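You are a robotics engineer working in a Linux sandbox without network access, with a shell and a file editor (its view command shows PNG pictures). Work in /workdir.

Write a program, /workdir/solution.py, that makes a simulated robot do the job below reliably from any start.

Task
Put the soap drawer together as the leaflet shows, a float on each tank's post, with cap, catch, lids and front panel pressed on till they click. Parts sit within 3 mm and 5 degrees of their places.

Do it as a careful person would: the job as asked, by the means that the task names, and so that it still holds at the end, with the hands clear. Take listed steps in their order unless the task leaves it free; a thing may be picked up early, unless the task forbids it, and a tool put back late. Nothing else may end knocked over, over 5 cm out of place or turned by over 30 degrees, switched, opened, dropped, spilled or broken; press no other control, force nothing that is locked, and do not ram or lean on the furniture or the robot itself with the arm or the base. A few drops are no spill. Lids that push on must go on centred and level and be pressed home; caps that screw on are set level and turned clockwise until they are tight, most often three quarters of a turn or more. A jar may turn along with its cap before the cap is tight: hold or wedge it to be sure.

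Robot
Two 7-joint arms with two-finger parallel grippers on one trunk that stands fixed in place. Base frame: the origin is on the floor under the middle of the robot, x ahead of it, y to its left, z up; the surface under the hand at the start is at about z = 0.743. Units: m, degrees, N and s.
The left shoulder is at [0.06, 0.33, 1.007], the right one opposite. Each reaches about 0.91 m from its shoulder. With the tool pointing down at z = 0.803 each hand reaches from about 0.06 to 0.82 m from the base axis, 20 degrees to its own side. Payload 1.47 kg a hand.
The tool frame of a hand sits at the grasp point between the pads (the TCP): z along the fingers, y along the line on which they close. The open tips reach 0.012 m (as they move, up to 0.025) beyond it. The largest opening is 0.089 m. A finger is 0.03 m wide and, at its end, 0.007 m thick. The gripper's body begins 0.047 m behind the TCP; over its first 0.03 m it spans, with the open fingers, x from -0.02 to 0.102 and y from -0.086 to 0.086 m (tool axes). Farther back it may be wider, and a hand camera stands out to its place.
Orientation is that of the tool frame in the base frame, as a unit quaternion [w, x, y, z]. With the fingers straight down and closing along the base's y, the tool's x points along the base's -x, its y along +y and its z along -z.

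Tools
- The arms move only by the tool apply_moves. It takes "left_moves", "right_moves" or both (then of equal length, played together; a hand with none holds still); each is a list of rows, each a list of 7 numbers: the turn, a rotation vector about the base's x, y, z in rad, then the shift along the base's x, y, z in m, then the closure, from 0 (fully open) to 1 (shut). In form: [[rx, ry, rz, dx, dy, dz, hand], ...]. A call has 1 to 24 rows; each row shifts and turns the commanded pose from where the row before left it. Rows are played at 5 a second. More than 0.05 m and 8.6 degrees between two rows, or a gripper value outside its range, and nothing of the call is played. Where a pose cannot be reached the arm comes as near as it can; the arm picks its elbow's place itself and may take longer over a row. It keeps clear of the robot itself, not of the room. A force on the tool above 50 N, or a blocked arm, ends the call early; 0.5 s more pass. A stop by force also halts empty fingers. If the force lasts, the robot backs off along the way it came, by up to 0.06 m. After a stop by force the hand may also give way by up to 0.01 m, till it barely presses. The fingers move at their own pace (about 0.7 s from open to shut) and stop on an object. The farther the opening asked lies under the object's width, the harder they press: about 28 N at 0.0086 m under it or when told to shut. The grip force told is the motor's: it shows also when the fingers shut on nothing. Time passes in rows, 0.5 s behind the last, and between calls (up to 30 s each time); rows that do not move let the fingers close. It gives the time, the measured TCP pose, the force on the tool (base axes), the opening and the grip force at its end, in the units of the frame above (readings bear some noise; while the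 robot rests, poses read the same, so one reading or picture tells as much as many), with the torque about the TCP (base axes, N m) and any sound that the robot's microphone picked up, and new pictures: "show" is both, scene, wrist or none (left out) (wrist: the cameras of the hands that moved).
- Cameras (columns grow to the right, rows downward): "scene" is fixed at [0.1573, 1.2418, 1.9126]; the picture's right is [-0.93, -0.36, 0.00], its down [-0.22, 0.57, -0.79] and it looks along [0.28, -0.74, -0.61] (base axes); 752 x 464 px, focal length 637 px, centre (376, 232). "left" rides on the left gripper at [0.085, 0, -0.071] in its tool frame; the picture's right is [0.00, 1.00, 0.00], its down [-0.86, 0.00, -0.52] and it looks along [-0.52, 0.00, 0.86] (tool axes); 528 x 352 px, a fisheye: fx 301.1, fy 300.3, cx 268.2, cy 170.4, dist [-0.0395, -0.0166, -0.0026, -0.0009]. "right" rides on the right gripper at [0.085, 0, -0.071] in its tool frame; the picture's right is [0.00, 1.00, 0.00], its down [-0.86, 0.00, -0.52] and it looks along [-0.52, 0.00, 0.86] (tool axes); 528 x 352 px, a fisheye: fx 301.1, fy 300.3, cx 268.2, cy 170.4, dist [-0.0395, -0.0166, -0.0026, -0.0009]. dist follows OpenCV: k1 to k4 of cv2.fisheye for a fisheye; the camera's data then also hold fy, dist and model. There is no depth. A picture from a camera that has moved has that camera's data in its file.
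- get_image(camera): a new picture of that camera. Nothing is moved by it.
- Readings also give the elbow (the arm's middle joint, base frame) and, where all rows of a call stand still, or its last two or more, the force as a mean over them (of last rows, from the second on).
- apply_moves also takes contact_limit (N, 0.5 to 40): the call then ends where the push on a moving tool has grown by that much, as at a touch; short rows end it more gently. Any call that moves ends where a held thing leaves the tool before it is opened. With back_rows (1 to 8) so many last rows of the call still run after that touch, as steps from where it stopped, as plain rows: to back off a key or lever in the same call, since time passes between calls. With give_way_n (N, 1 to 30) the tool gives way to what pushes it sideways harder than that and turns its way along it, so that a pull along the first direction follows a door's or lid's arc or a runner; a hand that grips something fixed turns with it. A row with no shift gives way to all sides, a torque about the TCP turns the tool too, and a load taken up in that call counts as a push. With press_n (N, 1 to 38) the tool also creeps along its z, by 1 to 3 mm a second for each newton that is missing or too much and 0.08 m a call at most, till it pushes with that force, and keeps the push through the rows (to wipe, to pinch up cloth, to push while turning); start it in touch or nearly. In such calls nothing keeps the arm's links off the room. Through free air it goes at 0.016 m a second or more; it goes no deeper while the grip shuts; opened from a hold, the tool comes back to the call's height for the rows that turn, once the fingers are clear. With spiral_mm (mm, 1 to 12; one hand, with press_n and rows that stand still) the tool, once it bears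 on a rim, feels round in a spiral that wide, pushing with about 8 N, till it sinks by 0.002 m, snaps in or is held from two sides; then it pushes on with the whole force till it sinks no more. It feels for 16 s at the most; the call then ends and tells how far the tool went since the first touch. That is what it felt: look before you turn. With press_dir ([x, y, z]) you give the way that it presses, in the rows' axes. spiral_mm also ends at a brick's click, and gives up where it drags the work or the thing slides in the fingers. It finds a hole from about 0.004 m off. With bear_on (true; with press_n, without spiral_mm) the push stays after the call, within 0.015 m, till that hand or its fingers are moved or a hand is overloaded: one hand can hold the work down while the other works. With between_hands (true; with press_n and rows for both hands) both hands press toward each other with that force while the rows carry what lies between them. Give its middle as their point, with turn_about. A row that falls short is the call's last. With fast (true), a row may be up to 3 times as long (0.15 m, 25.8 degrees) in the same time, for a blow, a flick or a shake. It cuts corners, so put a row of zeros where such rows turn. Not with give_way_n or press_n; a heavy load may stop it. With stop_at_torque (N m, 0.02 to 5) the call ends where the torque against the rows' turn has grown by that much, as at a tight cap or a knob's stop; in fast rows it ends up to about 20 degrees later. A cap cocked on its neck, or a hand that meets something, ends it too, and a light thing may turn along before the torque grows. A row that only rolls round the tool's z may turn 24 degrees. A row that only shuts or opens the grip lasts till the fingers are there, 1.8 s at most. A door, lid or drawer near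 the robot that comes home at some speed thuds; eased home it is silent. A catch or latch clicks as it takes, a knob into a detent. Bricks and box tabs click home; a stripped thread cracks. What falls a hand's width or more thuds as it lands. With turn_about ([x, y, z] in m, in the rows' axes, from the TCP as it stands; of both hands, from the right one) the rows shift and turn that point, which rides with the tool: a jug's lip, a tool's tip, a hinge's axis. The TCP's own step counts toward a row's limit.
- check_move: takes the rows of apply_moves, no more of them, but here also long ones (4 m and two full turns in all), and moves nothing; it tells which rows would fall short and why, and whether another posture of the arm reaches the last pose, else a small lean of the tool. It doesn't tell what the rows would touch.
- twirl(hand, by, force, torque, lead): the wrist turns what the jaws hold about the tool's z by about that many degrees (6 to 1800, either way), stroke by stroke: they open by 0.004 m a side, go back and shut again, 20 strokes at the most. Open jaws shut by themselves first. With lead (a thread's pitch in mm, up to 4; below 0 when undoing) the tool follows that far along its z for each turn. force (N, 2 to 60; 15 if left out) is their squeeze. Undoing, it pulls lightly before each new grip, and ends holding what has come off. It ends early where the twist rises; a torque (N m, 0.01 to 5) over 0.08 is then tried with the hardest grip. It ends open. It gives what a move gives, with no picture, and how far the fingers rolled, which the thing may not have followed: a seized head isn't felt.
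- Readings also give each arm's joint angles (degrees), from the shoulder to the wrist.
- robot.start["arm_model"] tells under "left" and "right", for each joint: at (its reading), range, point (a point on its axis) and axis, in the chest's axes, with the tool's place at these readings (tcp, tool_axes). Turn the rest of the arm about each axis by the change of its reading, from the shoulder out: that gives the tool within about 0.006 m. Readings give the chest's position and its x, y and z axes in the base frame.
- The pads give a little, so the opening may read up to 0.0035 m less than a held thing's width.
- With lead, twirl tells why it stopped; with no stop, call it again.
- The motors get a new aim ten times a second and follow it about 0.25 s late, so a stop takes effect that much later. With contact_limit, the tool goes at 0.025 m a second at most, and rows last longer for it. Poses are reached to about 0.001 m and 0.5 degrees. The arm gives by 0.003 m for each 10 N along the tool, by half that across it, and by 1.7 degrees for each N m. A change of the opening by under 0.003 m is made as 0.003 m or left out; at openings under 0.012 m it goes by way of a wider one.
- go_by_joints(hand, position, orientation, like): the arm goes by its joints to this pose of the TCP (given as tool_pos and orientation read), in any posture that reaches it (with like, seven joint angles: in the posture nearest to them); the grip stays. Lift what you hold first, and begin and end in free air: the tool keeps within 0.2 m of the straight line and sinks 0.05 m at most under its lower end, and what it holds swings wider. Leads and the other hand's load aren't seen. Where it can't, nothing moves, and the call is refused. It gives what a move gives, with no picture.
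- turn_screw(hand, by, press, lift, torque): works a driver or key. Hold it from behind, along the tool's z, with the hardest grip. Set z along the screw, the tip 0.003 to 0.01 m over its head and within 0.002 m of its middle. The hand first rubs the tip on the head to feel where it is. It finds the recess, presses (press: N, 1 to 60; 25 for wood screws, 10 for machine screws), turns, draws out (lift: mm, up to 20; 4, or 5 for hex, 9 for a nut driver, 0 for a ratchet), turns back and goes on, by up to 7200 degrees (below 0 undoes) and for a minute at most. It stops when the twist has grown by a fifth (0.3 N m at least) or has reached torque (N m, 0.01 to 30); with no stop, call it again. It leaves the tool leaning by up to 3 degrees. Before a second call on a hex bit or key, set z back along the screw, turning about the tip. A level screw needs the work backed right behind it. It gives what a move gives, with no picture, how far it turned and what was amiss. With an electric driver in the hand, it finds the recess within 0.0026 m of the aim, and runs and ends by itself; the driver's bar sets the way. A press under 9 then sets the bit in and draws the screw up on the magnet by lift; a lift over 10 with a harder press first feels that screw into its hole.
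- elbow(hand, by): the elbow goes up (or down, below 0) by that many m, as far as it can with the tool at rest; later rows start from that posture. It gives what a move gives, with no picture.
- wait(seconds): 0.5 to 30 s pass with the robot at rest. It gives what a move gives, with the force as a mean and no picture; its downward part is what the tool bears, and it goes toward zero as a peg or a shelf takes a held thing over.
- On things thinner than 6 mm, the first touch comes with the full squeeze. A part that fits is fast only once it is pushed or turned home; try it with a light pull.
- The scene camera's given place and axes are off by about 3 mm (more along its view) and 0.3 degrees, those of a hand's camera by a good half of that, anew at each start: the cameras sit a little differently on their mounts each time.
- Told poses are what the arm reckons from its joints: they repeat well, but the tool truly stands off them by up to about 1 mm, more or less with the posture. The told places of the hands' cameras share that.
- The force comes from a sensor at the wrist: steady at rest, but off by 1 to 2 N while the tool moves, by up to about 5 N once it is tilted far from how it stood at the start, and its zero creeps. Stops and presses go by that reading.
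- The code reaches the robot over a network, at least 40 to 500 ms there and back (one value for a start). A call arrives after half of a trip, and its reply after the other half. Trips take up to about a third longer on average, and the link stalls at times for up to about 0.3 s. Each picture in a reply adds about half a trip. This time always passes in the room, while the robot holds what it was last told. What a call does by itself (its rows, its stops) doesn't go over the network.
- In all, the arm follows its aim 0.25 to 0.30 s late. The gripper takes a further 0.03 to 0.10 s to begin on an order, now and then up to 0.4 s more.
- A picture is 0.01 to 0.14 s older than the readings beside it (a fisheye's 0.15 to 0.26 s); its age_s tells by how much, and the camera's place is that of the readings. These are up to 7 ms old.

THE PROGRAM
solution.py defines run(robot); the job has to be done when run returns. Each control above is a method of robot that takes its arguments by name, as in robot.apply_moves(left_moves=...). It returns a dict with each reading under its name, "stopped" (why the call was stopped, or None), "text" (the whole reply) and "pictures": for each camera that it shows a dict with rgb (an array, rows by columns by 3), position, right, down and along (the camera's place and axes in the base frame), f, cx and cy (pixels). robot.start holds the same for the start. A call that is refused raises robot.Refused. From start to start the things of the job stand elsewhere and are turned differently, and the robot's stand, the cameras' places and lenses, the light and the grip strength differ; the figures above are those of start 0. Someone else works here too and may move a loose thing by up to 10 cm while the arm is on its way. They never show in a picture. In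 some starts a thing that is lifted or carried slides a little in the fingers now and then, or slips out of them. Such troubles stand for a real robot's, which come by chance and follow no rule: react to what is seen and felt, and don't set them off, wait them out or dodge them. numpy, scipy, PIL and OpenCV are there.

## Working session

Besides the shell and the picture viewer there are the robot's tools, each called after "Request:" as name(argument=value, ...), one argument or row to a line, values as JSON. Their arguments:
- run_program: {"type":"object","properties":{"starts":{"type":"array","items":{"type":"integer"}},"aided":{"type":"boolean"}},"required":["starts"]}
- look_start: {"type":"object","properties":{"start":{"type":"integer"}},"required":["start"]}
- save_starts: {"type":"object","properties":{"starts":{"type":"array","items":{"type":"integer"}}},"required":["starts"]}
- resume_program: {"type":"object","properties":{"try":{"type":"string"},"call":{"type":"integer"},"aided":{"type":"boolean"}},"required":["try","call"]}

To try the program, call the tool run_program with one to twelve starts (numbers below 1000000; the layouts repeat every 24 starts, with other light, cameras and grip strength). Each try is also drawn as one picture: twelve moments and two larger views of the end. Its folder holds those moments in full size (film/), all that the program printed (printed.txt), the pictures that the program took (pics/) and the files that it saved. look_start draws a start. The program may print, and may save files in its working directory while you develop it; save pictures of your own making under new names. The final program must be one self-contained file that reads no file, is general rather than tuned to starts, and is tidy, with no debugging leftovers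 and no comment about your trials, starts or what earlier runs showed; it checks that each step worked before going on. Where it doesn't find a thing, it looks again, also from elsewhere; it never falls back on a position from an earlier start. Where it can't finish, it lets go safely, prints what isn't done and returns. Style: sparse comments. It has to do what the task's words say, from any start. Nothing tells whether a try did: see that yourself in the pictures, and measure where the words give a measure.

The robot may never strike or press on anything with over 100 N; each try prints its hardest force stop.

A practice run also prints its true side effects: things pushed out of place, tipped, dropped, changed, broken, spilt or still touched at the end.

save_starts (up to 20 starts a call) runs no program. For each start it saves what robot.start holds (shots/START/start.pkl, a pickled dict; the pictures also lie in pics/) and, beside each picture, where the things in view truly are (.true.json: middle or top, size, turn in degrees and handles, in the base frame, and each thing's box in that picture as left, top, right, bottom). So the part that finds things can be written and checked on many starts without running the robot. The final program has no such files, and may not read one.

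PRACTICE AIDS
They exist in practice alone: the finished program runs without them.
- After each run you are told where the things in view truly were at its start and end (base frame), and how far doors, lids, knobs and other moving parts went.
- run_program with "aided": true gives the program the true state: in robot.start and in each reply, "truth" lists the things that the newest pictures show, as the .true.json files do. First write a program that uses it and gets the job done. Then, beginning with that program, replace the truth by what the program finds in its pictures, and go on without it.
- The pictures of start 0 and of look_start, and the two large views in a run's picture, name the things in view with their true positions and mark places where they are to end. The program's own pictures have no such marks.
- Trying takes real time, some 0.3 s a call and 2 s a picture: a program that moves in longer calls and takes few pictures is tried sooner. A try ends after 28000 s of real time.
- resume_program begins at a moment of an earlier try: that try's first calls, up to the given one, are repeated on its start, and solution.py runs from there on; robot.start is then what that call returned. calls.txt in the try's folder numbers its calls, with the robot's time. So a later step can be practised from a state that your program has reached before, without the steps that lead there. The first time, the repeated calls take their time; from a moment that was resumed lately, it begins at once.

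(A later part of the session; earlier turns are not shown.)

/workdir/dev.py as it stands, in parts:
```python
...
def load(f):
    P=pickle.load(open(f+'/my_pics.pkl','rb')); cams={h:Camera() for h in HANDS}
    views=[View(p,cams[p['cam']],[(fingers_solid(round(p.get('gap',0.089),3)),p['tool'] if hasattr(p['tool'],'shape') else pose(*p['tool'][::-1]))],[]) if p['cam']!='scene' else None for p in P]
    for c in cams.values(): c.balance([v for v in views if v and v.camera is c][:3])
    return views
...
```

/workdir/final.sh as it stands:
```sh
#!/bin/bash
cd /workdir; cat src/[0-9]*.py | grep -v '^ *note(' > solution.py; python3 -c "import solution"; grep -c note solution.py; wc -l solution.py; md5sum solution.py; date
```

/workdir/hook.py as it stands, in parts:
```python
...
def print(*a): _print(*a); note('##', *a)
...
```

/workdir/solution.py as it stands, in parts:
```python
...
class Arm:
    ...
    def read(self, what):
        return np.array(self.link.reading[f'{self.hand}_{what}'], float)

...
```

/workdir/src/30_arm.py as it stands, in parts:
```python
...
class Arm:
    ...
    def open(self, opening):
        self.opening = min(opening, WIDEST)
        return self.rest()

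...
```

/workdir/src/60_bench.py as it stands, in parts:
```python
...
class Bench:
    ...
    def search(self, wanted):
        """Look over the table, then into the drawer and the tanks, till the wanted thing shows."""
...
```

View /workdir/v/a.png

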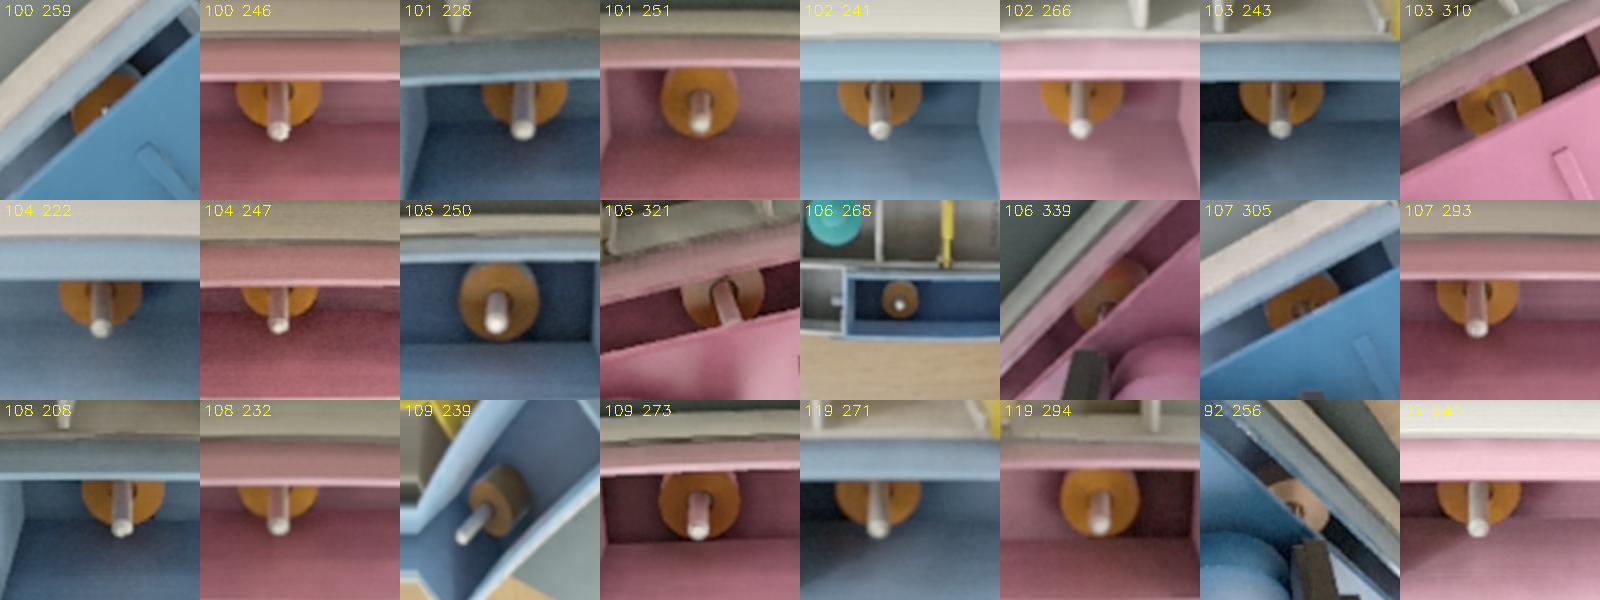

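```bash
cd /workdir && cat tr.py lg.sh; ./lg.sh 019_start78 60 110 . 200 | head -50
```

```text
from dev import *
run,name,a,b=sys.argv[1],sys.argv[2],int(sys.argv[3]),int(sys.argv[4])
P,_=pickle.load(open(glob.glob(f'runs/{run}/rec.pkl')[0],'rb')); last=None
for p in P:
    if a<=p['call']<=b:
        s=[(np.round(u['centre'],3).tolist(),u['yaw'],u['tilt']) for u in p['truth'] if name in u['name']]
        if s and s!=last: print(p['call'],s); last=s
#!/bin/bash
grep -v photo runs/$1/log.txt | awk -v a=$2 -v b=$3 '$1>=a && $1<=b' | grep -E "${4:-.}" | sed 's/## Trying again: the/##/' | cut -c1-${5:-125}
 64 drawer 0.99 803 [-0.2 0.2 0] 0.08 [0.1 0.1]
 70 drawer 0.98 193 [-0.4 0 -0.1] 0.06 [0.1 0.1]
 73 drawer 0.98 193 [0.0 0 0] 0.03 [0.1 0.1]
 73 POUR drawer 12.54 right 45.00 [-91.5 -16.5 34.6] [398.0 -249.1 868.3]
 76 behind drawer 0.99 156 0.28 0.12
 82 gap 3.20 2.90 [2.2 1.1 1.4]
 91 load 1 0.97 261 0.97 262 121 [0.2 0.2]  [-0.1 -0.3 -0.1 0.9 -0.1 0.2] [-0.2 -0.3 -0.1 1.0 -0.1 0.2]
108 drawer 0.98 911 [25.8 43.7 0.3] 1.99 [0.1 0.1]
```

```bash
cd /workdir && cat src/50_*.py
```

```text
# ---------------------------------------------------------------- planning grasps

PLAY = 1.5 * MM
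GRAZE = 1.7 * MM
PASSING = 2.5
DEPTHS = np.array([7, 8, 9, 10, 11, 12.5, 14, 17, 21, 26, 32, 40, 48, 56, 64, 72, 82]) * MM
TILTS = [np.zeros(3)] + [np.radians(tilt) * T[:3, 0] for tilt in (12, 24, 36, 48) for T in ROUND[::2]]
POINTINGS = np.array([tool_pose((0, 0, 0), yaw, tilt) for tilt in TILTS for yaw in range(0, 360, 15)])


class Relief:
    """Heights over the table in 1 mm cells, widened sideways by each of MARGINS."""
    CORNER, SHAPE = np.array([0.15, -0.85]), (1050, 1850)
    MARGINS = (1, 3, 6, 10, 18)

    def __init__(self, things, table):
        self.table, ring = table, turn('z', np.arange(0, 360, 20))[:, :2, 0]
        shapes = {False: grid(*[(-1, 1)] * 3), True: np.c_[np.r_[ring, ring], np.repeat((-1, 1), len(ring))]}
        pieces = [carry(thing.pose, solid.mid[k] + solid.half[k] * shapes[solid.round[k]])
                  for thing in things for solid in [thing.kind.solid] for k in range(solid.count)]
        height = np.full(self.SHAPE, table, np.float32)
        for corners in sorted(pieces, key=lambda corners: corners[:, 2].max()):
            outline = cv2.convexHull(((corners[:, :2] - self.CORNER)[:, ::-1] / MM).round().astype(np.int32))
            cv2.fillConvexPoly(height, outline, corners[:, 2].max())
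        self.levels = [cv2.dilate(height, cv2.getStructuringElement(cv2.MORPH_ELLIPSE if m < 12 else cv2.MORPH_RECT,
                                                                    (2 * m + 1,) * 2)) for m in self.MARGINS]
        # At the least margin, the finger tips may graze the table and the drawer's floor.
        self.levels[0][self.levels[0] < table + 8 * MM] -= GRAZE

    def sunk(self, poses, points, margin, levels):
        """For each of the levels, how far each pose must rise for its points to be clear by the margin."""
        if len(poses) > 1000:
            return np.hstack([self.sunk(part, points, margin, levels) for part in np.array_split(poses, 2)])
        x, y, z = np.moveaxis(poses[:, :3].astype(np.float32) @ np.c_[points, np.ones(len(points))].T.astype(np.float32), 1, 0)
        i, j = (np.clip((v - float(c)) / MM + 0.5, 0, n - 1).astype(np.int32) for v, c, n in zip((x, y), self.CORNER, self.SHAPE))
        cells, z = i * self.SHAPE[1] + j, z - np.float32(margin)
        return np.array([(self.levels[k].take(cells) - z).max(1) for k in levels])

    def lift(self, poses, points, margin):
        return self.sunk(poses, points, margin, [-1])[0]

    def room(self, tools, width, play=PLAY):
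        """How many of the four narrow margins the hand keeps in each pose."""
        points = hand_points(width, play)
        margin = 1.5 * MM + 0.06 * (tip(width) - points[:, 2])
        return (self.sunk(tools, points, margin, range(4)) < 0).sum(0)

    def free_spots(self, radius, drawer):
        bare = cv2.distanceTransform((self.levels[0] < self.table + MM).astype(np.uint8), cv2.DIST_L2, 5) * MM
        spots = grid(np.arange(0.36, 0.72, 0.01), drawer.centre[1] + np.arange(-0.5, 0.5, 0.01))
        room = np.minimum(bare[tuple(((spots - self.CORNER) / MM).astype(int).T)],
                          np.abs(spots - drawer.centre[:2]).max(1) - 0.13)
        lack = 30 * np.maximum(radius + 0.04 - room, 0)
        return np.array([[*spots[(np.linalg.norm(spots - [0.5, y], axis=1) + lack).argmin()], self.table]
                         for y in (-0.25, 0, 0.25)])


class Grips:
    """Ways to hold a kind of thing: tool poses in its frame, with width, middle of the contact and cost."""
    FIELDS = ('tools', 'width', 'contact', 'round', 'cost')

    def __init__(self, kind):
        self.kind = kind
        found = [self._on_handle(*handle) for handle in kind.handles]
        self.tools, self.width, self.contact, self.round, self.cost = map(np.concatenate, zip(*found))
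        self.cost -= self.cost.min()

    def _on_handle(self, piece, axis, unwelcome):
        lo, hi = np.array(piece[0]) * MM, np.array(piece[1]) * MM
        middle, y, width = (lo + hi) / 2, np.eye(3)[axis], round(hi[axis] - lo[axis], 4)
        half = (hi - lo) / 2 * (UP if piece[2] else 1 - y)
        face = grid(*[np.linspace(-h, h, int(min(2 * h / MM, 40)) + 1) for h in half])
        found = []
        for angle in np.arange(0, 360, 7.5):
            z = spin(y * np.radians(angle))[:3, :3] @ np.roll(y, 1)
            x = np.cross(y, z)
            across, along = face @ x, face @ z
            aside = max(across.max() - 12 * MM, 10 * MM)
            depths = np.unique([min(np.ptp(along) - 0.3 * MM, DEPTHS[0]), *DEPTHS])
            tips = grid(np.linspace(-aside, aside, 9 if aside > 0.03 else 5), along.min() + depths)
            tips = tips[tips[:, 1] < max(along.max() + 5 * MM, along.min() + 9 * MM)]
            under = (np.abs(across - tips[:, :1]) < 14.5 * MM) & (np.abs(tips[:, 1:] - 18 * MM - along) < 17.7 * MM)
            share = under / np.maximum(under.sum(1, keepdims=True), 1)
            contact = share @ face
            spread = np.sqrt(np.abs(share @ dot(face, face) - dot(contact, contact))) + 1e-9
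            cost = (unwelcome + ((2 * MM + 0.06 * min(self.kind.radius, 0.04)) / spread) ** 2
                    + ((contact @ x - tips[:, 0]) / 0.016) ** 2 + ramp(tips[:, 1] - contact @ z, 3 * MM, MM)
                    + (np.linalg.norm(middle + contact - self.kind.centre, axis=1) / 0.08) ** 2)
            tools = pose(np.c_[x, y, z], middle + (tips - [0, tip(width)]) @ [x, z])
            good = spread > 2.2 * MM
            deeper, solid = tools[good] @ shift(0, 0, 1.4 * MM), self.kind.solid
            good[good] = np.minimum(hand_solid(width + 2 * MM).distance(carry(inv(deeper), solid.points)).min(1),
                                    solid.distance(carry(deeper, hand_points(width + 2 * MM))).min(1)) > 0.8 * MM
            found.append((tools[good], middle + contact[good], cost[good]))
        tools, contact, cost = map(np.concatenate, zip(*found))
        turns = ROUND[:12] if piece[2] and len(self.kind.same) <= 2 else ONE
        tools = (turns[:, None, None] @ tools @ HALF_TURN[:, None]).reshape(-1, 4, 4)
        contact = np.repeat(carry(turns, contact), 2, axis=0).reshape(-1, 3)
        return tools, np.full(len(tools), width), contact, np.full(len(tools), piece[2]), np.tile(cost, 2 * len(turns))

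    def __getitem__(self, index):
        some = copy.copy(self)
        for name in self.FIELDS:
            setattr(some, name, getattr(self, name)[index])
        return some

    def rate(self, poses, relief, play=PLAY, flattest=62):
        """Costs by pose, hand and grip of holding the thing in these poses."""
        tools = poses[:, None] @ self.tools
        tilt = 180 - lean(tools)
        cost = np.full((len(poses), len(HANDS), len(self.tools)), np.inf)
        for k, hand in enumerate(HANDS):
            cost[:, k][tilt < flattest] = strain(hand, tools[tilt < flattest])
        extra = (tilt / 40) ** 2 + (tools[..., 2, 1] / 0.5) ** 2
        for width in np.unique(self.width):
            open_ = np.isfinite(cost.min(1)) & (self.width == width)
            extra[open_] += np.array([np.inf, 2.5, 0.9, 0.3, 0])[relief.room(tools[open_], width, play)]
        return cost + extra[:, None]


grips_for = functools.cache(Grips)


class Choices:
    """Poses of a thing with their costs by pose, hand and grip."""

    def __init__(self, poses, cost):
        self.poses, self.cost, self.best = poses, cost, cost.min(0)

    def __add__(self, other):
        return Choices(np.r_[self.poses, other.poses], np.r_[self.cost, other.cost])

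    def pose(self, hand, grip):
        return self.poses[self.cost[:, hand, grip].argmin()]


def pick_choices(thing, grips, relief):
    poses = thing.pose @ thing.kind.same
    choices = Choices(poses, grips.rate(poses, relief))
    if thing.kind is PANEL and abs(thing.pose[2, 2]) > 0.98:
        # Out of an upright hand's reach, the closing fingers tip the standing panel into line with them.
        angles = np.array([-32, -24, -16, -8, 8, 16, 24, 32])
        poses = np.array([PANEL.grounded(thing.pose @ about(PANEL.centre, tipped), relief.table) for tipped in turn('x', angles)])
        cost = grips.rate(poses, relief, 22 * MM) + (0.3 + np.abs(angles) / 20)[:, None, None]
        choices += Choices(poses, np.where(grips.width < 0.03, cost, np.inf))
    return choices


def seat_choices(thing, seat, grips, relief):
    heights = np.array([4, 14, 24, 32] if thing.kind is FLOAT else [0]) * MM
    poses = (seat @ pose(p=heights[:, None] * UP)[:, None] @ thing.kind.same).reshape(-1, 4, 4)
    cost = grips.rate(poses, relief) + np.repeat(heights / 0.04, len(thing.kind.same))[:, None, None]
    if thing.kind.clicks:
        cost += ((180 - lean(grips.tools)) / 40) ** 2 + (np.linalg.norm(grips.contact[:, :2], axis=1) / 0.025) ** 2
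    return Choices(poses, cost)


def table_choices(thing, grips, relief, drawer, onward):
    """Poses to set the thing down in for a better grip, with the cost of going on from there."""
    kind = thing.kind
    rests = kind.rests[1:] if kind is FLAP else kind.rests[:2]
    turned = (turn('z', np.arange(0, 360, 30))[:, None] @ rests).reshape(-1, 4, 4)
    poses = (pose(p=relief.free_spots(kind.radius, drawer))[:, None] @ turned).reshape(-1, 4, 4)
    cost = grips.rate(poses, relief)
    alike = np.array([((apart(T @ kind.same[:, None], poses)[0] < MM) & (apart(T @ kind.same[:, None], poses)[1] < 5)).any(0)
                      for T in poses])
    for _ in range(2):
        later = np.where(alike, (cost + grips.cost + onward).min((1, 2)), np.inf).min(1)
        later = np.minimum(later, 12 + 20 * np.abs(poses[:, 1, 3]))
        choices = Choices(poses, cost + (later + 1.5 + (lean(poses) > 5))[:, None, None])
        onward = np.minimum(onward, choices.best)
    return choices


def hand_overs(grips, before, after, table, count=1):
    """The best ways to pass a thing between the hands, given the costs by hand and grip before and after:
    cost, giving hand, both grips, the turn between the hands' views of the thing, and its pose in the air."""
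    options, same = [], grips.kind.same
    meetings = (pose(p=grid([0.45, 0.55], [0], [table + 0.2]))[:, None, None] @ turn('z', [-25, 0, 25])[:, None]
                @ turn('y', [-60, -30, 0, 20])).reshape(-1, 4, 4)
    for giver, hand in enumerate(HANDS):
        costs, found = (before[giver] + grips.cost, after[1 - giver] + grips.cost), []
        if not np.isfinite(costs[0].min() + costs[1].min()):
            continue
        a, b = (RANDOM.choice(len(c), 2500, p=odds / odds.sum()) for c in costs for odds in [np.exp(c.min() - c)])
        turns = same[RANDOM.integers(len(same), size=len(a))]
        between = inv(grips.tools[a]) @ turns @ grips.tools[b]
        total = costs[0][a] + costs[1][b] + np.where(between[:, 2, 2] < 0.2, ramp(between[:, 2, 2], -0.3, 0.2), np.inf)
        for k in np.argsort(total):
            if total[k] >= (found[-1][0] if len(found) == count else np.inf):
                break
            giving = hand_solid(grips.width[a[k]], 6 * MM)
            if giving.distance(carry(between[k], hand_points(grips.width[b[k]], 8 * MM))).min() < 3 * MM:
                continue
            first, second = grips.tools[a[k]], turns[k] @ grips.tools[b[k]]
            y = unit(second[:3, 2] - first[:3, 2]) * SIDE[hand]
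            z = -unit(first[:3, 2] + second[:3, 2] + 1e-6 * first[:3, 0])
            airs = meetings @ inv(pose(np.c_[np.cross(y, z), y, z], (first[:3, 3] + second[:3, 3]) / 2))
            cost = total[k] + strain(hand, airs @ first) + strain(OTHER[hand], airs @ second)
            found.append((cost.min(), giver, a[k], b[k], turns[k], airs[cost.argmin()]))
            found = sorted(found, key=lambda option: option[0])[:count]
        options += found
    return options


class Plan:
    """The cheapest way on for a thing: to its seat, to the table or only into the other hand.
    With held = (hand, grip), it is in that hand already."""

    def __init__(self, thing, relief, drawer, held=None, shunned=()):
        grips, self.cost = grips_for(thing.kind), np.inf
        self._choose(thing, grips, relief, drawer, held, shunned, False)
        for good_enough in (5, 9, 12):
            if self.cost > good_enough:
                some = RANDOM.permutation(len(grips.cost))[:2000]
                self._choose(thing, grips[some], relief, drawer, held, shunned, True)

    def _choose(self, thing, grips, relief, drawer, held, shunned, roundabout):
        if held:
            grips = grips[np.arange(len(grips.cost) if roundabout else 1)]
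            for name in Grips.FIELDS:
                getattr(grips, name)[0] = getattr(held[1], name)
            cost = np.full((1, len(HANDS), len(grips.cost)), np.inf)
            cost[0, HANDS.index(held[0]), 0] = 0
            picks = Choices(thing.pose[None], cost)
        else:
            picks = pick_choices(thing, grips, relief)
            for tool in shunned:
                distance, angle = apart(picks.poses[:, None] @ grips.tools, tool)
                picks = Choices(picks.poses, picks.cost + 2.0 * ((distance < 0.01) & (angle < 20))[:, None])
        goals = seats = seat_choices(thing, thing.seat, grips, relief)
        options = []
        if roundabout:
            relays = np.full(seats.best.shape, np.inf)
            if self.cost > 9:
                for cost, hand, grip, *_ in hand_overs(grips, np.zeros(relays.shape), seats.best + PASSING, relief.table, 40):
                    relays[hand, grip] = min(relays[hand, grip], cost - grips.cost[grip])
            goals += table_choices(thing, grips, relief, drawer, np.minimum(seats.best, relays))
            for after in (goals.best, relays):
                options += hand_overs(grips, picks.best, after + PASSING, relief.table)
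        total = picks.best + grips.cost + goals.best
        hand, grip = np.unravel_index(total.argmin(), total.shape)
        best = min([(total.min(), hand, grip, grip, None, None)] + options, key=lambda option: option[0])
        if best[0] < self.cost:
            self.cost, hand, grip, last_grip, self.turn, self.air = best
            last = hand if self.air is None else 1 - hand, last_grip
            self.hand, self.grip, self.last_grip = HANDS[hand], grips[grip], grips[last_grip]
            self.stance = inv(thing.pose) @ picks.pose(hand, grip)
            self.goal = None if self.air is not None and relays[last] < goals.best[last] else goals.pose(*last)
            self.seats = self.goal is not None and goals.best[last] == seats.best[last]


class Pour:
    """The cheapest way to take up a vessel and tip it over close above the table, with its poses as it tips."""
    stance = np.eye(4)

    def __init__(self, vessel, relief, spots):
        kind, self.cost = vessel.kind, np.inf
        grips = grips_for(kind)
        picks = grips.rate(vessel.pose[None], relief)[0] + 4 * grips.cost
        some = np.argsort(np.where(lean(grips.tools) < 140, picks.min(0), np.inf))[:150]
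        grips, picks = grips[some], picks[:, some]
        for spot, spun, end in itertools.product(spots, ROUND, (-1, 1)):
            lip = kind.hull.hi.max(0) * [0, end, 1]
            poses = shift(*spot) @ spun @ turn('x', -end * np.linspace(65, 130, 4)) @ shift(*-lip)
            lift = relief.lift(poses, kind.solid.points, RANDOM.uniform(0.012, 0.06))
            poses[:, 2, 3] += lift
            cost = picks + grips.rate(poses, relief, flattest=86).max(0) + 60 * lift[-1]
            hand, grip = np.unravel_index(cost.argmin(), cost.shape)
            if cost.min() < self.cost:
                self.cost, self.hand, self.grip, self.poses = cost.min(), HANDS[hand], grips[grip], poses


def touch_choice(thing, others, table, way):
    """The best way to lay the shut finger tips on the middle of a thing and go that way: cost, hand and tool pose."""
    points, own, relief = hand_points(0.0), Relief([thing], table), Relief(others, table)
    tools = POINTINGS[lean(POINTINGS) > 140]
    offsets = grid(*[np.arange(-12, 13, 4) * MM] * 2, [0])
    tools = (pose(p=thing.centre + offsets)[:, None] @ tools @ shift(0, 0, -tip(0))).reshape(-1, 4, 4)
    tools[:, 2, 3] += own.sunk(tools, points, 0, [0])[0]
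    ends = carry(tools, tip(0) * UP[None])[:, 0]
    cost = (np.linalg.norm((ends - thing.centre)[:, :2], axis=1) / 0.008) ** 2 + ((180 - lean(tools)) / 20) ** 2
    cost += (thing.kind.solid.distance(carry(inv(thing.pose), ends)) / 0.004) ** 2
    stops = [moved(tools, part * way) for part in np.linspace(0, 1, int(np.ceil(np.linalg.norm(way) / 0.04)) + 1)]
    cost += np.array([np.inf, 1.0, 0])[np.min([(relief.sunk(T, points, 2 * MM, [0, 1]) < 0).sum(0) for T in stops], axis=0)]
    cost = np.array([cost + np.maximum(strain(hand, tools), strain(hand, stops[-1])) for hand in HANDS])
    hand, k = np.unravel_index(cost.argmin(), cost.shape)
    return cost.min(), HANDS[hand], tools[k]


def way_out(thing, others, relief):
    """The level shift that best brings a thing to where it can be gripped."""
    grips, points = grips_for(thing.kind), carry(thing.pose, thing.kind.solid.points)
    grips = grips[RANDOM.permutation(len(grips.cost))[:20000 // len(thing.kind.same)]]
    points = points[points[:, 2] > points[:, 2].min() + 1.5 * MM] + 2 * MM * UP

    def gaps(way):
        return np.min([other.kind.solid.distance(carry(inv(other.pose), points + way)) for other in others], axis=0)

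    best, least, there = (np.inf, 0 * UP), np.minimum(gaps(0 * UP) - 0.5 * MM, 0), copy.copy(thing)
    directions = list(ROUND[::2, :3, 0])
    for length in range(2, 162, 2):
        directions = [way for way in directions if (gaps(way * length * MM) < least).sum() < 3]
        if length in (8, 16, 24, 32, 48, 70, 100, 130, 160) and length / 50 < best[0]:
            for way in directions:
                there.pose = moved(thing.pose, way * length * MM)
                cost = min((pick_choices(there, grips, relief).best + grips.cost).min(), RANDOM.uniform(20, 22))
                best = min(best, (cost + length / 50, way * length * MM), key=lambda option: option[0])
    return best[1]
```

```bash
cd /workdir && python3 - <<'E'
import pickle,re,numpy as np
T=pickle.load(open('runs/019_start78/trace.pkl','rb'))
for c,n,k,t in T:
    if 80<=c<=101:
        g=lambda key:(re.search(key+r': (\[.*?\]|\S+)',t) or [0,'-'])[1]
        rows=k.get('right_moves') or k.get('left_moves')
        print(c,n,'R' if 'right_moves' in k else 'L' if 'left_moves' in k else k.get('hand'),rows and np.round(np.sum(rows,0)[3:6],3),rows and round(rows[0][6],2),g('right_tool_pos'),g('right_force'),g('right_finger_gap'),{a:b for a,b in k.items() if 'moves' not in a and a in('contact_limit',)})
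E
python3 tr.py 019_start78 "soap drawer" 70 110
```

```text
80 apply_moves R [ 0.035 -0.003 -0.035] 0.77 [0.5832, 0.0656, 0.7898] [1.8, 0.5, 1.3] 0.0211 {'contact_limit': 7}
81 apply_moves R [0.    0.001 0.001] 0.77 [0.5843, 0.0663, 0.7911] [1.6, 0.8, 1.3] 0.0211 {}
82 apply_moves R [0. 0. 0.] 1.0 [0.5842, 0.0667, 0.791] [2.2, 1.1, 1.4] 0.0032 {}
83 apply_moves R [0.    0.    0.015] 1.0 [0.5838, 0.067, 0.8061] [1.8, 0.3, -2.2] 0.0032 {}
84 apply_moves R [-0.316 -0.317  0.17 ] 1.0 [0.2666, -0.2495, 0.9758] [-0.8, 0.4, -4.0] 0.0032 {}
85 apply_moves R [ 0.001 -0.    -0.079] 1.0 [0.2687, -0.2497, 0.8967] [-0.6, -0.1, -3.3] 0.0032 {'contact_limit': 12}
86 apply_moves R [ 0.061  0.062 -0.013] 1.0 [0.3298, -0.1875, 0.8837] [-2.3, 0.5, -4.2] 0.0032 {'contact_limit': 12}
87 apply_moves R [ 0.039  0.039 -0.029] 1.0 [0.3699, -0.1482, 0.8552] [-2.6, 1.1, -4.6] 0.0032 {'contact_limit': 12}
88 apply_moves R [0.    0.    0.088] 1.0 [0.3696, -0.1488, 0.9433] [-2.6, 1.1, -4.7] 0.0032 {}
89 apply_moves R [ 0.215  0.215 -0.06 ] 1.0 [0.5851, 0.0665, 0.8846] [1.5, 0.2, -1.8] 0.0032 {}
90 apply_moves R [-0.001 -0.    -0.006] 1.0 [0.5845, 0.067, 0.8778] [1.6, 0.6, -2.1] 0.0032 {'contact_limit': 12}
91 apply_moves R [0. 0. 0.] 1.0 [0.5847, 0.0668, 0.8779] [1.7, 0.6, -2.1] 0.0032 {}
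92 apply_moves R [-0.    -0.001  0.001] 1.0 [0.5841, 0.0658, 0.8792] [1.4, 0.5, -2.4] 0.0032 {}
93 apply_moves R [ 0.     0.    -0.093] 1.0 [0.5837, 0.066, 0.7911] [1.4, 0.7, -1.6] 0.0032 {'contact_limit': 4}
94 apply_moves R [0. 0. 0.] 0.76 [0.5846, 0.0659, 0.7915] [1.5, 0.5, 1.4] 0.0209 {}
95 apply_moves R [-0.05   0.006  0.049] 0.76 [0.5356, 0.0714, 0.8411] [1.7, 0.4, 1.3] 0.0209 {}
96 apply_moves R [0. 0. 0.] 0.0 [0.5355, 0.0715, 0.8411] [1.6, 0.5, 1.3] 0.0883 {}
97 apply_moves R [ 0.064 -0.702  0.159] 0.0 [0.6005, -0.6296, 1.0002] [0.7, 0.3, 0.6] 0.0883 {}
98 go_by_joints right None None [0.6003, -0.6298, 0.9999] [0.6, -0.3, 0.3] 0.0883 {}
99 go_by_joints left None None [0.6002, -0.6295, 1.0005] [0.5, -0.2, 0.8] 0.0883 {}
100 apply_moves L [0. 0. 0.] 0.0 [0.6002, -0.6296, 1.0006] [0.5, -0.3, 0.7] 0.0883 {}
101 go_by_joints right None None [0.5697, -0.3693, 1.0903] [1.5, 0.2, 1.4] 0.0883 {}
70 [([0.598, -0.027, 0.767], -95.0, 0)]
91 [([0.599, -0.026, 0.853], -95.0, 1)]
100 [([0.624, 0.017, 0.767], -93.0, 0)]
```

```bash
cd /workdir && ./final.sh && (python3 -m pyflakes solution.py 2>&1 | head); python3 - <<'E'
import ast,re,collections
src=open('solution.py').read()
t=ast.parse(src)
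names=collections.Counter(re.findall(r'[A-Za-z_]\w*',src))
for n in ast.walk(t):
    if isinstance(n,(ast.FunctionDef,ast.ClassDef)) and names[n.name]<2: print('unused def',n.name)
    if isinstance(n,ast.FunctionDef):
        st={x.id for x in ast.walk(n) if isinstance(x,ast.Name) and isinstance(x.ctx,ast.Store)}|{a.arg for a in n.args.args}
        ld={x.id for x in ast.walk(n) if isinstance(x,ast.Name) and isinstance(x.ctx,ast.Load)}
        u=st-ld-{'_','self'}
        if u: print('unused in',n.name,u)
for n in t.body:
    if isinstance(n,ast.Assign):
        for x in ast.walk(n.targets[0]):
            if isinstance(x,ast.Name) and names[x.id]<2: print('unused const',x.id)
print(max(map(len,src.splitlines())))
E
grep -n "truth\|open(\|pickle\|sleep\|print(" solution.py | grep -v "arm.open\|giver.open\|\].open"; grep -n "#" solution.py
```

```text
0
1949 solution.py
b5ddf5452f7eb249126b2c7da1095288  solution.py
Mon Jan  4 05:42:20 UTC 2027
python3.13: No module named pyflakes
unused def run
unused def __call__
unused def __getitem__
unused def __add__
130
496:    def open(self, opening):
1926:                print(f'Trying again: {trouble}.')
1943:                print(f'Not done: the {thing.name} is not fitted.')
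1945:                print(f'Not sure: the {thing.name} sits in its place, but no click was heard.')
17:# ---------------------------------------------------------------- poses (4 x 4)
106:# ---------------------------------------------------------------- solids
206:# ---------------------------------------------------------------- the parts
207:# Each part's frame has its origin in the middle of its underside, y toward the back of the drawer.
292:# In the leaflet's order: name, kind, colour, what it goes on, its place there and the length of its way in (mm).
343:# ---------------------------------------------------------------- hands and arms
520:# ---------------------------------------------------------------- pictures
614:            # Glare pales a float to the table's saturation, but leaves it more chroma.
701:        # Where glare or shade takes the colour off a face, an inner edge stands in for the outline.
762:# ---------------------------------------------------------------- finding things
920:# ---------------------------------------------------------------- planning grasps
946:        # At the least margin, the finger tips may graze the table and the drawer's floor.
1060:        # Out of an upright hand's reach, the closing fingers tip the standing panel into line with them.
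1231:# ---------------------------------------------------------------- moving about and looking
1552:# ---------------------------------------------------------------- the job
1664:        # Both hands may meet the flap edge on, so it is first seen from the side.
```

```bash
cd /workdir && cat src/40_*.py
```

```text
# ---------------------------------------------------------------- pictures

HUES = {'pink': (338, 30, 0.15), 'blue': (225, 20, 0.16), 'teal': (168, 22, 0.32), 'green': (110, 35, 0.17),
        'yellow': (53, 12, None), 'orange': (29, 13, None)}
ON_TABLE = np.array([50 * MM, 50 * MM, 0.3 * MM, 0.001, 0.001, 1.0])
ANYHOW = np.array([50 * MM, 50 * MM, 50 * MM, 1.0, 1.0, 1.0])
FAR, NEAR = (12, 8, 5, 3, 2, 2), (5, 3, 2, 2)


class Camera:
    """What is learnt about a hand's camera: how it sits on its mount, and its colour cast."""

    def __init__(self):
        self.mount, self.white = np.eye(4), np.ones(3, np.float32)

    def balance(self, views):
        pixels = np.concatenate([view.image[:300].reshape(-1, 3) for view in views if view.camera is self])
        pixels = pixels[pixels.max(1) < 235]
        white = np.median(pixels[np.argsort(-pixels.min(1))[:len(pixels) // 50]], axis=0)
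        self.white = white / white[1]


def sample(image, uv):
    flat = uv.reshape(len(uv), -1, 2).astype(np.float32)
    return cv2.remap(image, flat, None, cv2.INTER_LINEAR).reshape(uv.shape[:-1] + image.shape[2:])


class View:
    def __init__(self, picture, camera, hands, things):
        self.picture, self.camera, self.hands = picture, camera, hands
        self.hollows = [carry(thing.pose, grid(*zip(thing.kind.hull.lo[-1] + 2 * MM, thing.kind.hull.hi[-1] - 2 * MM)))
                        for thing in things if thing.kind in (DRAWER, TANK)]
        axes = np.array([picture['right'], picture['down'], picture['along']]).T
        self.told = pose(Rotation.from_matrix(axes).as_matrix(), picture['position'])
        self.image = cv2.GaussianBlur(picture['rgb'].astype(np.float32), (0, 0), 0.7)
        self.size = np.array(self.image.shape[1::-1])
        self.masks = {}

    @property
    def pose(self):
        return self.told @ self.camera.mount

    @property
    def eye(self):
        return self.pose[:3, 3]

    def _bend(self, angle):
        return angle * np.polyval([*self.picture['dist'][::-1], 1], angle * angle)

    def project(self, points):
        p, c = self.picture, carry(inv(self.pose), points)
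        r = np.hypot(c[..., 0], c[..., 1]) + 1e-9
        scale = self._bend(np.minimum(np.arctan2(r, c[..., 2]), 1.35)) / r
        return c[..., :2] * scale[..., None] * [p['f'], p['fy']] + [p['cx'], p['cy']]

    def ray(self, uv):
        p, angles = self.picture, np.linspace(0, 1.35, 100)
        flat = (uv - [p['cx'], p['cy']]) / [p['f'], p['fy']]
        angle = np.interp(np.linalg.norm(flat), self._bend(angles), angles)
        return self.pose[:3, :3] @ np.r_[unit(flat) * np.sin(angle), np.cos(angle)]

    def covers(self, uv, border=4):
        within = (uv > border) & (uv < self.size - 1 - border)
        return within[..., 0] & within[..., 1] & (np.hypot(*np.moveaxis(uv - self.size / 2, -1, 0)) < 280)

    def depth(self, rays, things):
        """How far rays go till they meet a hand or one of the things."""
        solids = [(*hand, 1.0 * MM) for hand in self.hands] + [(t.kind.solid, t.pose, -0.2 * MM) for t in things]
        nearest, eye = np.full(len(rays), np.inf), self.eye
        for solid, T, grow in solids:
            met = np.linalg.norm(np.cross(rays, carry(T, solid.centre) - eye), axis=1) < solid.radius + 2 * MM
            if met.any():
                nearest[met] = np.minimum(nearest[met], solid.depth(carry(inv(T), eye), rays[met] @ T[:3, :3], grow))
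        return nearest

    def sees(self, points, things=(), border=4):
        far = np.linalg.norm(points - self.eye, axis=1)
        return self.covers(self.project(points), border) & (self.depth(unit(points - self.eye), things) > far - MM)

    def mask(self, colour):
        """How surely each pixel has the colour, from 0 to 1; 'lit' is any colour that can be told."""
        if not self.masks:
            hue, saturation, value = cv2.split(cv2.cvtColor(self.image / self.camera.white, cv2.COLOR_RGB2HSV))
            lit = self.masks['lit'] = np.maximum(ramp(value, 22, 40), ramp(value * saturation, 13, 20))
            warm = (np.abs(hue - 30) < 14) & (value > 60) & (saturation > 0.14)
            wood = np.where(warm, saturation, np.median(np.append(saturation[warm], 0.55)))
            wood = cv2.medianBlur((wood * 255).astype(np.uint8), 131) / 255
            for corners in self.hollows:
                if self.covers(self.project(corners)).any():
                    cv2.fillConvexPoly(wood, cv2.convexHull(self.project(corners).round().astype(np.int32)), 0.22)
            for name, (middle, width, least) in HUES.items():
                least = least or 0.7 * wood + (0.35 if name == 'orange' else 0.2)
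                self.masks[name] = (ramp(np.abs(wrap(hue - middle)), width + 2.5, width - 2.5)
                                    * ramp(saturation, least - 0.06, least + 0.06) * lit).astype(np.float32)
            # Glare pales a float to the table's saturation, but leaves it more chroma.
            chroma = value * saturation / np.percentile(np.append((value * saturation)[warm], 70), 90)
            self.masks['orange'] = np.maximum(self.masks['orange'], ramp(chroma, 1.3, 1.5) * warm, dtype=np.float32)
            most = 0.11 + 0.08 * ramp(np.abs(wrap(hue - 35)), 70, 30)
            self.masks['white'] = ramp(saturation, most + 0.04, most - 0.04) * ramp(value, 45, 65)
        return self.masks[colour]


class Edges:
    """The edges of a thing at T measured in a view, by a search of reach pixels to each side."""

    def __init__(self, view, thing, T, reach, things):
        eye, hull, colour = carry(inv(T), view.eye), thing.kind.hull, thing.colour
        things = [other for other in things if other is not thing]
        points, ways = thing.kind.solid.outline(eye)
        sight = points - eye
        pixel = unit(np.cross(ways, sight)) * np.linalg.norm(sight, axis=1, keepdims=True) / view.picture['f']
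        before, after = (np.isfinite(hull.depth(eye, unit(sight + s * pixel))) for s in (-0.7, 0.7))
        rim = before != after
        pixel[after] *= -1
        keep = view.sees(carry(T, points), things, reach + 4) & (rim | (reach < 4))
        keep &= np.abs(dot(ways, unit(sight))) < 0.97
        self.points, self.rim = carry(T, points[keep]), rim[keep]
        alike = [other for other in things if other.colour == colour]
        self.set_off = np.isinf(view.depth(unit(self.points - view.eye), alike))
        self.miss = self.weight = self.border = np.zeros(keep.sum())
        self.slope = np.zeros((keep.sum(), 3))
        if keep.any():
            self._measure(view, view.mask(colour), ways[keep] @ T[:3, :3].T, pixel[keep] @ T[:3, :3].T, reach)

    def _measure(self, view, mask, ways, outward, reach):
        uv = view.project(self.points)
        flow = (view.project(self.points[:, None] + 1e-5 * np.eye(3)) - uv[:, None]) / 1e-5
        along = unit(np.einsum('nk,nkj->nj', ways, flow))
        normal = along[:, ::-1] * [-1, 1]
        normal *= np.sign(dot(normal, np.einsum('nk,nkj->nj', outward, flow)))[:, None]
        self.slope = dot(flow, normal[:, None])
        steps = np.arange(-reach - 3, reach + 3.1, 0.5)
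        line = uv[:, None] + steps[:, None] * normal[:, None]
        tone = sum(sample(view.image, line + a * along[:, None]) for a in (-2, -1, 0, 1, 2)) / 5
        contrast = np.linalg.norm(tone[:, 6:-4] - tone[:, 4:-6], axis=2) / np.sqrt(tone[:, 5:-5].mean(2) / 128 + 0.1)
        colour = sample(mask, line)
        inside, outside = np.maximum(colour[:, :-12], colour[:, 3:-9]), (colour[:, 12:] + colour[:, 9:-3]) / 2
        fitting = np.where(self.rim[:, None], (0.05 + 0.95 * inside) * (1 - 0.75 * outside * self.set_off[:, None]), 0.5)
        low, here, high, steps = contrast[:, :-2], contrast[:, 1:-1], contrast[:, 2:], steps[6:-6]
        weight = ((here >= low) & (here > high)) * ramp(here, 2.5, 9) * fitting
        best = np.arange(len(uv)), (weight * here ** 0.3 * np.exp(-1.2 * (steps / reach) ** 2)).argmax(1)
        self.miss = steps[best[1]] + np.clip(0.25 * (low - high)[best] / np.minimum(low - 2 * here + high, -1e-6)[best], -1, 1)
        self.weight, self.border = weight[best], np.abs(colour[:, 1:-11] - colour[:, 11:-1])[best]

    def pull(self, pivot, axes):
        """How the edges move across themselves, in pixels, with a shift and a turn in these axes."""
        return np.c_[self.slope @ axes, np.cross(self.points - pivot, self.slope) @ axes]


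def robust_step(pull, miss, weight, reach, sigma, gone):
    """The step that best removes the misses, held back by a prior; and what is known of it."""
    step, prior = np.zeros(len(sigma)), 1 / sigma ** 2
    for width in (1.0, 0.6, 0.35, 0.3):
        w = 0.7 * weight / (1 + ((miss - pull @ step) / (width * reach)) ** 2) ** 2
        information = pull.T @ (pull * w[:, None]) + np.diag(prior)
        step = np.linalg.solve(information, pull.T @ (w * miss) - prior * gone)
    return step, information


class Fit:
    """A thing's pose fitted to its edges and those of all mounted on it. sigma is the freedom it has, in the
    axes of frame. match is the share of the outline that was found, merit adds up the evidence of all edges."""

    def __init__(self, thing, T, views, things, sigma=ON_TABLE, reaches=NEAR, frame=None):
        frame = pose(p=carry(T, thing.kind.centre)) if frame is None else frame
        riders = [other for other in things if other.rides_on(thing)]
        others = [other for other in things if other is not thing and other not in riders]
        places = [np.eye(4)] + [inv(thing.pose) @ rider.pose for rider in riders]
        group, gone = [copy.copy(member) for member in [thing] + riders], np.zeros(6)
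        for reach in reaches:
            for member, place in zip(group, places):
                member.pose = T @ place
            found = [Edges(view, member, member.pose, reach, others + group) for member in group for view in views]
            pull = np.concatenate([edges.pull(frame[:3, 3], frame[:3, :3]) for edges in found])
            miss, weight, rim, border = (np.concatenate([getattr(edges, name) for edges in found])
                                         for name in ('miss', 'weight', 'rim', 'border'))
            trust = np.concatenate([np.full(len(e.miss), 1 if k < len(views) else 0.3) for k, e in enumerate(found)])
            step, information = robust_step(pull, miss, weight * trust, reach, sigma, gone)
            T, gone = frame @ nudge(step) @ inv(frame) @ T, gone + step
        hit = ramp(np.abs(miss - pull @ step), 1.8, 0.8) * ramp(weight, 0.03, 0.25)
        self.pose, self.sigma, self.seen = T, sigma, rim.sum()
        # Where glare or shade takes the colour off a face, an inner edge stands in for the outline.
        self.match = (hit[rim].sum() + min((hit * border)[~rim].sum(), 0.7 * (1 - hit[rim]).sum())) / (rim.sum() + 2)
        self.merit = (hit - 0.5).sum()
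        self.spread = np.sqrt(np.diag(np.linalg.inv(information)))


def best_of(fits):
    return max(fits, key=lambda fit: fit.merit)


def shades_show(thing, T, view, things):
    """Evidence for or against a thing's dark hollows and marks being where the pose puts them."""
    evidence, there = 0, copy.copy(thing)
    there.pose = T
    things = [other for other in things if other is not thing] + [there]
    for normal, *groups in thing.kind.shades:
        groups = [carry(T, points * MM) for points in groups]
        facing = ramp(unit(view.eye - groups[0].mean(0)) @ T[:3, :3] @ normal, 0.2, 0.45)
        seen = [view.sees(points, things) for points in groups]
        if seen[0].mean() >= 0.5 and seen[1].mean() >= 0.2:
            dark, light = (np.median(sample(view.image, view.project(points[some]))[:, 1]) + 1
                           for points, some in zip(groups, seen))
            evidence += facing * max(0.72 - dark / light, -0.25)
    return 100 * evidence


def best_twin(thing, T, views, things, sigma):
    """The best fit among the poses that look nearly alike, and by how much it wins."""
    kind = thing.kind
    for _ in kind.twins[:2]:
        level = carry(T, kind.solid.points)[:, 2].min()
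        fits = [Fit(thing, kind.grounded(T @ twin, level), views, things, sigma) for twin in kind.twins]
        for fit in fits:
            fit.merit = fit.merit * 0.02 / kind.radius + sum(shades_show(thing, fit.pose, view, things) for view in views)
        best = best_of(fits)
        T = best.pose
    rivals = [fit.merit for fit in fits if apart(T @ kind.same, fit.pose)[1].min() > 30]
    return best, best.merit - max(rivals, default=-np.inf)


def calibrate(drawer, views, things):
    """Fit the drawer's pose and the mounts of both cameras to views from several sides."""
    cameras = list(dict.fromkeys(view.camera for view in views))
    sigma = np.r_[ANYHOW, np.tile([1.5 * MM, 1.5 * MM, 3 * MM, 0.004, 0.004, 0.004], len(cameras)),
                  np.tile([0.4 * MM] * 3 + [0.001] * 3, len(views))]
    gone = np.zeros((len(sigma) // 6, 6))
    for reach in (7, 5, 3, 3, 2, 2):
        rows = []
        for k, view in enumerate(views):
            own = 1 + len(cameras) + k
            edges = Edges(view, drawer, nudge(gone[own], view.eye) @ drawer.pose, reach, things)
            pull = np.zeros((len(edges.miss),) + gone.shape)
            pull[:, 0], pull[:, own] = edges.pull(drawer.centre, np.eye(3)), edges.pull(view.eye, np.eye(3))
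            pull[:, 1 + cameras.index(view.camera)] = -edges.pull(view.eye, view.pose[:3, :3])
            rows.append((pull.reshape(-1, len(sigma)), edges.miss, edges.weight))
        step = robust_step(*map(np.concatenate, zip(*rows)), reach, sigma, gone.ravel())[0].reshape(-1, 6)
        drawer.pose, gone = nudge(step[0], drawer.centre) @ drawer.pose, gone + step
        for camera, x in zip(cameras, step[1:]):
            camera.mount = camera.mount @ nudge(x)


# ---------------------------------------------------------------- finding things

RANDOM = np.random.default_rng(0)


def climb(score, poses, centre, sigma, keep, rounds=8, brood=14):
    """Improve the best few of the poses by ever smaller random steps; best first, with their scores."""
    poses = poses[np.argsort(-np.concatenate([score(poses[i:i + 400]) for i in range(0, len(poses), 400)]))[:keep]]
    for size in np.geomspace(1, 0.15, rounds):
        steps = RANDOM.normal(size=(len(poses), brood, 6)) * sigma * size
        steps[:, 0] = 0
        parents = np.repeat(poses, brood, axis=0)
        young = nudge(steps.reshape(-1, 6), carry(parents, centre[None])[:, 0]) @ parents
        scores = score(young).reshape(-1, brood)
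        poses = young[np.arange(len(poses)) * brood + scores.argmax(1)]
    order = np.argsort(-scores.max(1))
    return poses[order], scores.max(1)[order]


def find_pattern(views, pattern, places, yaws, keep):
    """Level poses at which groups of points (weight, colour, mm) show their colours."""
    def score(poses):
        total = 0
        for weight, colour, points in pattern:
            pixels = [(view, view.project(carry(poses, points * MM))) for view in views]
            shown, lit = (sum(sample(view.mask(name), uv) for view, uv in pixels) for name in (colour, 'lit'))
            total = total + weight * (shown / (lit + 0.3)).mean(1)
        return total

    poses = (pose(p=places)[:, None] @ turn('z', yaws)).reshape(-1, 4, 4)
    return climb(score, poses, np.zeros(3), np.array([8 * MM, 8 * MM, 0, 0, 0, 0.08]), keep)[0]


def find_drawer(drawer, views, table, things, sigma):
    span = np.linspace(-80, 80, 4)
    pattern = [(0.5, colour, grid([x - 8, x + 8], [-45, 30], [15])) for colour, x in (('blue', -65), ('pink', 65))]
    pattern += [(1, 'white', np.r_[grid([-88, 0, 88], span + 12, [40]), grid(span, [-85, 106], [40])]),
                (-1, 'white', np.r_[grid([-106, 106], span + 12, [25]), grid(span, [-120, 125], [25])])]
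    places = grid(np.arange(0.42, 0.86, 0.022), np.arange(-0.35, 0.5, 0.022), [table + MAT])
    tried = []
    for T in find_pattern(views, pattern, places, np.arange(0, 360, 15), 60):
        if len(tried) < 6 and all(apart(T, other)[0] > 0.02 or apart(T, other)[1] > 15 for other in tried):
            tried.append(T)
    return best_of(Fit(drawer, T, views, things, sigma, FAR) for T in tried)


def find_leaflet(views, table, drawer):
    span, heights = np.linspace(-200, 200, 9), [12, 50, 100, 160]
    pattern = [(1, 'white', carry(LEAFLET_LEAN, grid(span, [0], heights))), (-0.6, 'white', grid(span, [-14], [0])),
               (-0.4, 'white', carry(LEAFLET_LEAN, grid([-225, 225], [0], heights[:3])))]
    places = grid(np.arange(0.08, 0.42, 0.018), np.arange(-0.3, 0.3, 0.025), [0]) + [*drawer.centre[:2], table]
    return find_pattern(views, pattern, places, np.arange(-126, -53, 6), 10)[0] @ LEAFLET_LEAN


class Shadow:
    """Rays of the views round a seed point, weighted by whether they show a thing's colour."""

    def __init__(self, thing, views, seed, others):
        radius, self.hull, rows = 1.35 * thing.kind.radius + 12 * MM, thing.kind.hull, []
        for view in views:
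            ahead = unit(seed - view.eye)
            across = unit(np.cross(ahead, view.pose[:3, 1]))
            sheet = grid(*[np.linspace(-radius, radius, 61)] * 2) @ [across, np.cross(ahead, across)] + seed
            uv, rays = view.project(sheet), unit(sheet - view.eye)
            colour = sample(view.mask(thing.colour), uv)
            alike = np.isfinite(view.depth(rays, [other for other in others if other.colour == thing.colour]))
            weight = (colour * (2 - 0.95 * alike) - sample(view.mask('lit'), uv)) * view.covers(uv)
            chance = cv2.GaussianBlur(np.maximum(weight, 0).reshape(61, 61), (0, 0), 2).ravel()
            chance = np.minimum(chance + 0.04, 0.5) * (np.abs(weight) > 0.02) * min(1, 3 / len(views))
            pick = np.diff(np.cumsum(chance).astype(int), prepend=0) > 0
            rays = rays[pick]
            rows.append((0 * rays + view.eye, rays, weight[pick] / chance[pick], view.depth(rays, others)))
        self.eyes, self.rays, self.weight, self.blocked = map(np.concatenate, zip(*rows))

    def __call__(self, poses):
        depth = self.hull.depth(carry(inv(poses), self.eyes), self.rays @ poses[:, :3, :3])
        return (depth < self.blocked + 3 * MM) @ self.weight


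def on_bench(point, things):
    """Whether a part can be at this point: not on or behind the leaflet, whose pictures have the parts' colours."""
    spots = [carry(LEAFLET_LEAN @ inv(thing.pose), point) for thing in things if thing.kind is LEAFLET]
    return 0.15 < point[0] < 1.05 and abs(point[1]) < 0.85 and all(abs(x) > 0.22 or y < 3 * MM for x, y, _ in spots)


def seeds(thing, views, others, heights):
    """Points behind patches of the thing's colour that no other thing accounts for, likeliest first."""
    found = []
    for view in views:
        patches = (view.mask(thing.colour) > 0.5).astype(np.uint8)
        for other in others:
            uv = view.project(carry(other.pose, other.kind.hull.points))
            if other.colour == thing.colour and view.covers(uv).any():
                cv2.fillConvexPoly(patches, cv2.convexHull(uv.round().astype(np.int32)), 0)
        patches = cv2.morphologyEx(patches, cv2.MORPH_OPEN, np.ones((3, 3)), iterations=1 + (thing.kind.radius > 0.06))
        _, _, stats, middles = cv2.connectedComponentsWithStats(patches)
        for area, uv in zip(stats[1:, cv2.CC_STAT_AREA], middles[1:]):
            ray = view.ray(uv)
            lengths = (heights - view.eye[2]) / min(ray[2], -0.1)
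            size = area * (lengths[0] / view.picture['f'] / thing.kind.radius) ** 2
            if 0.06 < size < 6:
                line = view.eye + lengths[:, None] * ray
                votes = sum(sample(other.mask(thing.colour), other.project(line)) for other in views)
                point = np.median(line[votes > votes.max() - 0.3], axis=0)
                found.append((abs(np.log(size)) - 0.3 * votes.max(), point))
    chosen = []
    for _, point in sorted(found, key=lambda seed: seed[0]):
        if on_bench(point, others) and all(np.linalg.norm(point - other) > 0.3 * thing.kind.radius for other in chosen):
            chosen.append(point)
    return chosen[:8]


def resting(kind, T):
    return ON_TABLE + [0, 0, 0, 0.04, 0.04, 0] if kind is FLAP and lean(T) < 20 else ON_TABLE


def fits_at(thing, views, seed, others, table, anyhow):
    """Fits of a part near the seed: at rest on the table, or lying anyhow."""
    kind, score = thing.kind, Shadow(thing, views, seed, others)
    wander, found = 0.15 * kind.radius + 2 * MM, []
    for k, rest in enumerate(kind.rests):
        places = seed - carry(rest, kind.centre) + RANDOM.normal(size=(400, 3)) * wander
        if not anyhow:
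            places[:, 2] = table + (SLOT_FLOOR if kind is FLAP and k == 0 else 0)
        poses = pose(p=places) @ turn('z', RANDOM.uniform(0, 360, len(places))) @ rest
        sigma = np.array([wander, wander, wander * anyhow, 0, 0, 0.5]) / 2
        found += list(zip(*climb(score, poses, kind.centre, sigma, 5)))[:1]
    if anyhow:
        places = seed + RANDOM.normal(size=(2000, 3)) * wander * 0.7
        poses = pose(Rotation.random(len(places), RANDOM).as_matrix(), places) @ shift(*-kind.centre)
        found += list(zip(*climb(score, poses, kind.centre, np.array([wander] * 3 + [0.5] * 3) / 2, 12, 18)))[:6]
    top = max(value for _, value in found)
    return [Fit(thing, T, views, others, *((ANYHOW, FAR) if anyhow else (resting(kind, T), FAR[1:])))
            for T, value in found if value > max(0.6 * top, 10)]


def possible(thing, fit, others):
    """Whether a fit keeps the thing out of the others; if it lies on the table, out of their hollows too."""
    points = carry(fit.pose, np.r_[thing.kind.solid.points, [thing.kind.centre]])
    solids = [(other.kind.solid if fit.sigma is ANYHOW else other.kind.hull, other.pose)
              for other in others if other.kind is not STAND]
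    return on_bench(points[-1], others) and all(solid.distance(carry(inv(T), points)).min() > -4 * MM for solid, T in solids)


def find_part(thing, views, others, table, guesses=()):
    """The best fit of a part anywhere in the views, or None."""
    def fair(fits):
        return [fit for fit in fits if fit.match > 0.6 and fit.seen > 15 and possible(thing, fit, others)]

    fits = fair(guesses)
    for anyhow, heights in ((False, np.arange(8, 40, 3)), (True, np.arange(8, 100, 3))):
        for seed in seeds(thing, views, others, table + heights * MM)[:3 if anyhow else None]:
            fits += fair(fits_at(thing, views, seed, others, table, anyhow))
            if any(fit.match > 0.82 and fit.merit > 0.25 * fit.seen for fit in fits):
                return best_of(fits)
    return max(fits, key=lambda fit: fit.merit * (0.85 if fit.sigma is ANYHOW else 1), default=None)
```

```bash
cd /workdir && cp solution.py old/final_021.py && cp -r src old/src_021 && md5sum solution.py
```

```text
b5ddf5452f7eb249126b2c7da1095288  solution.py
```

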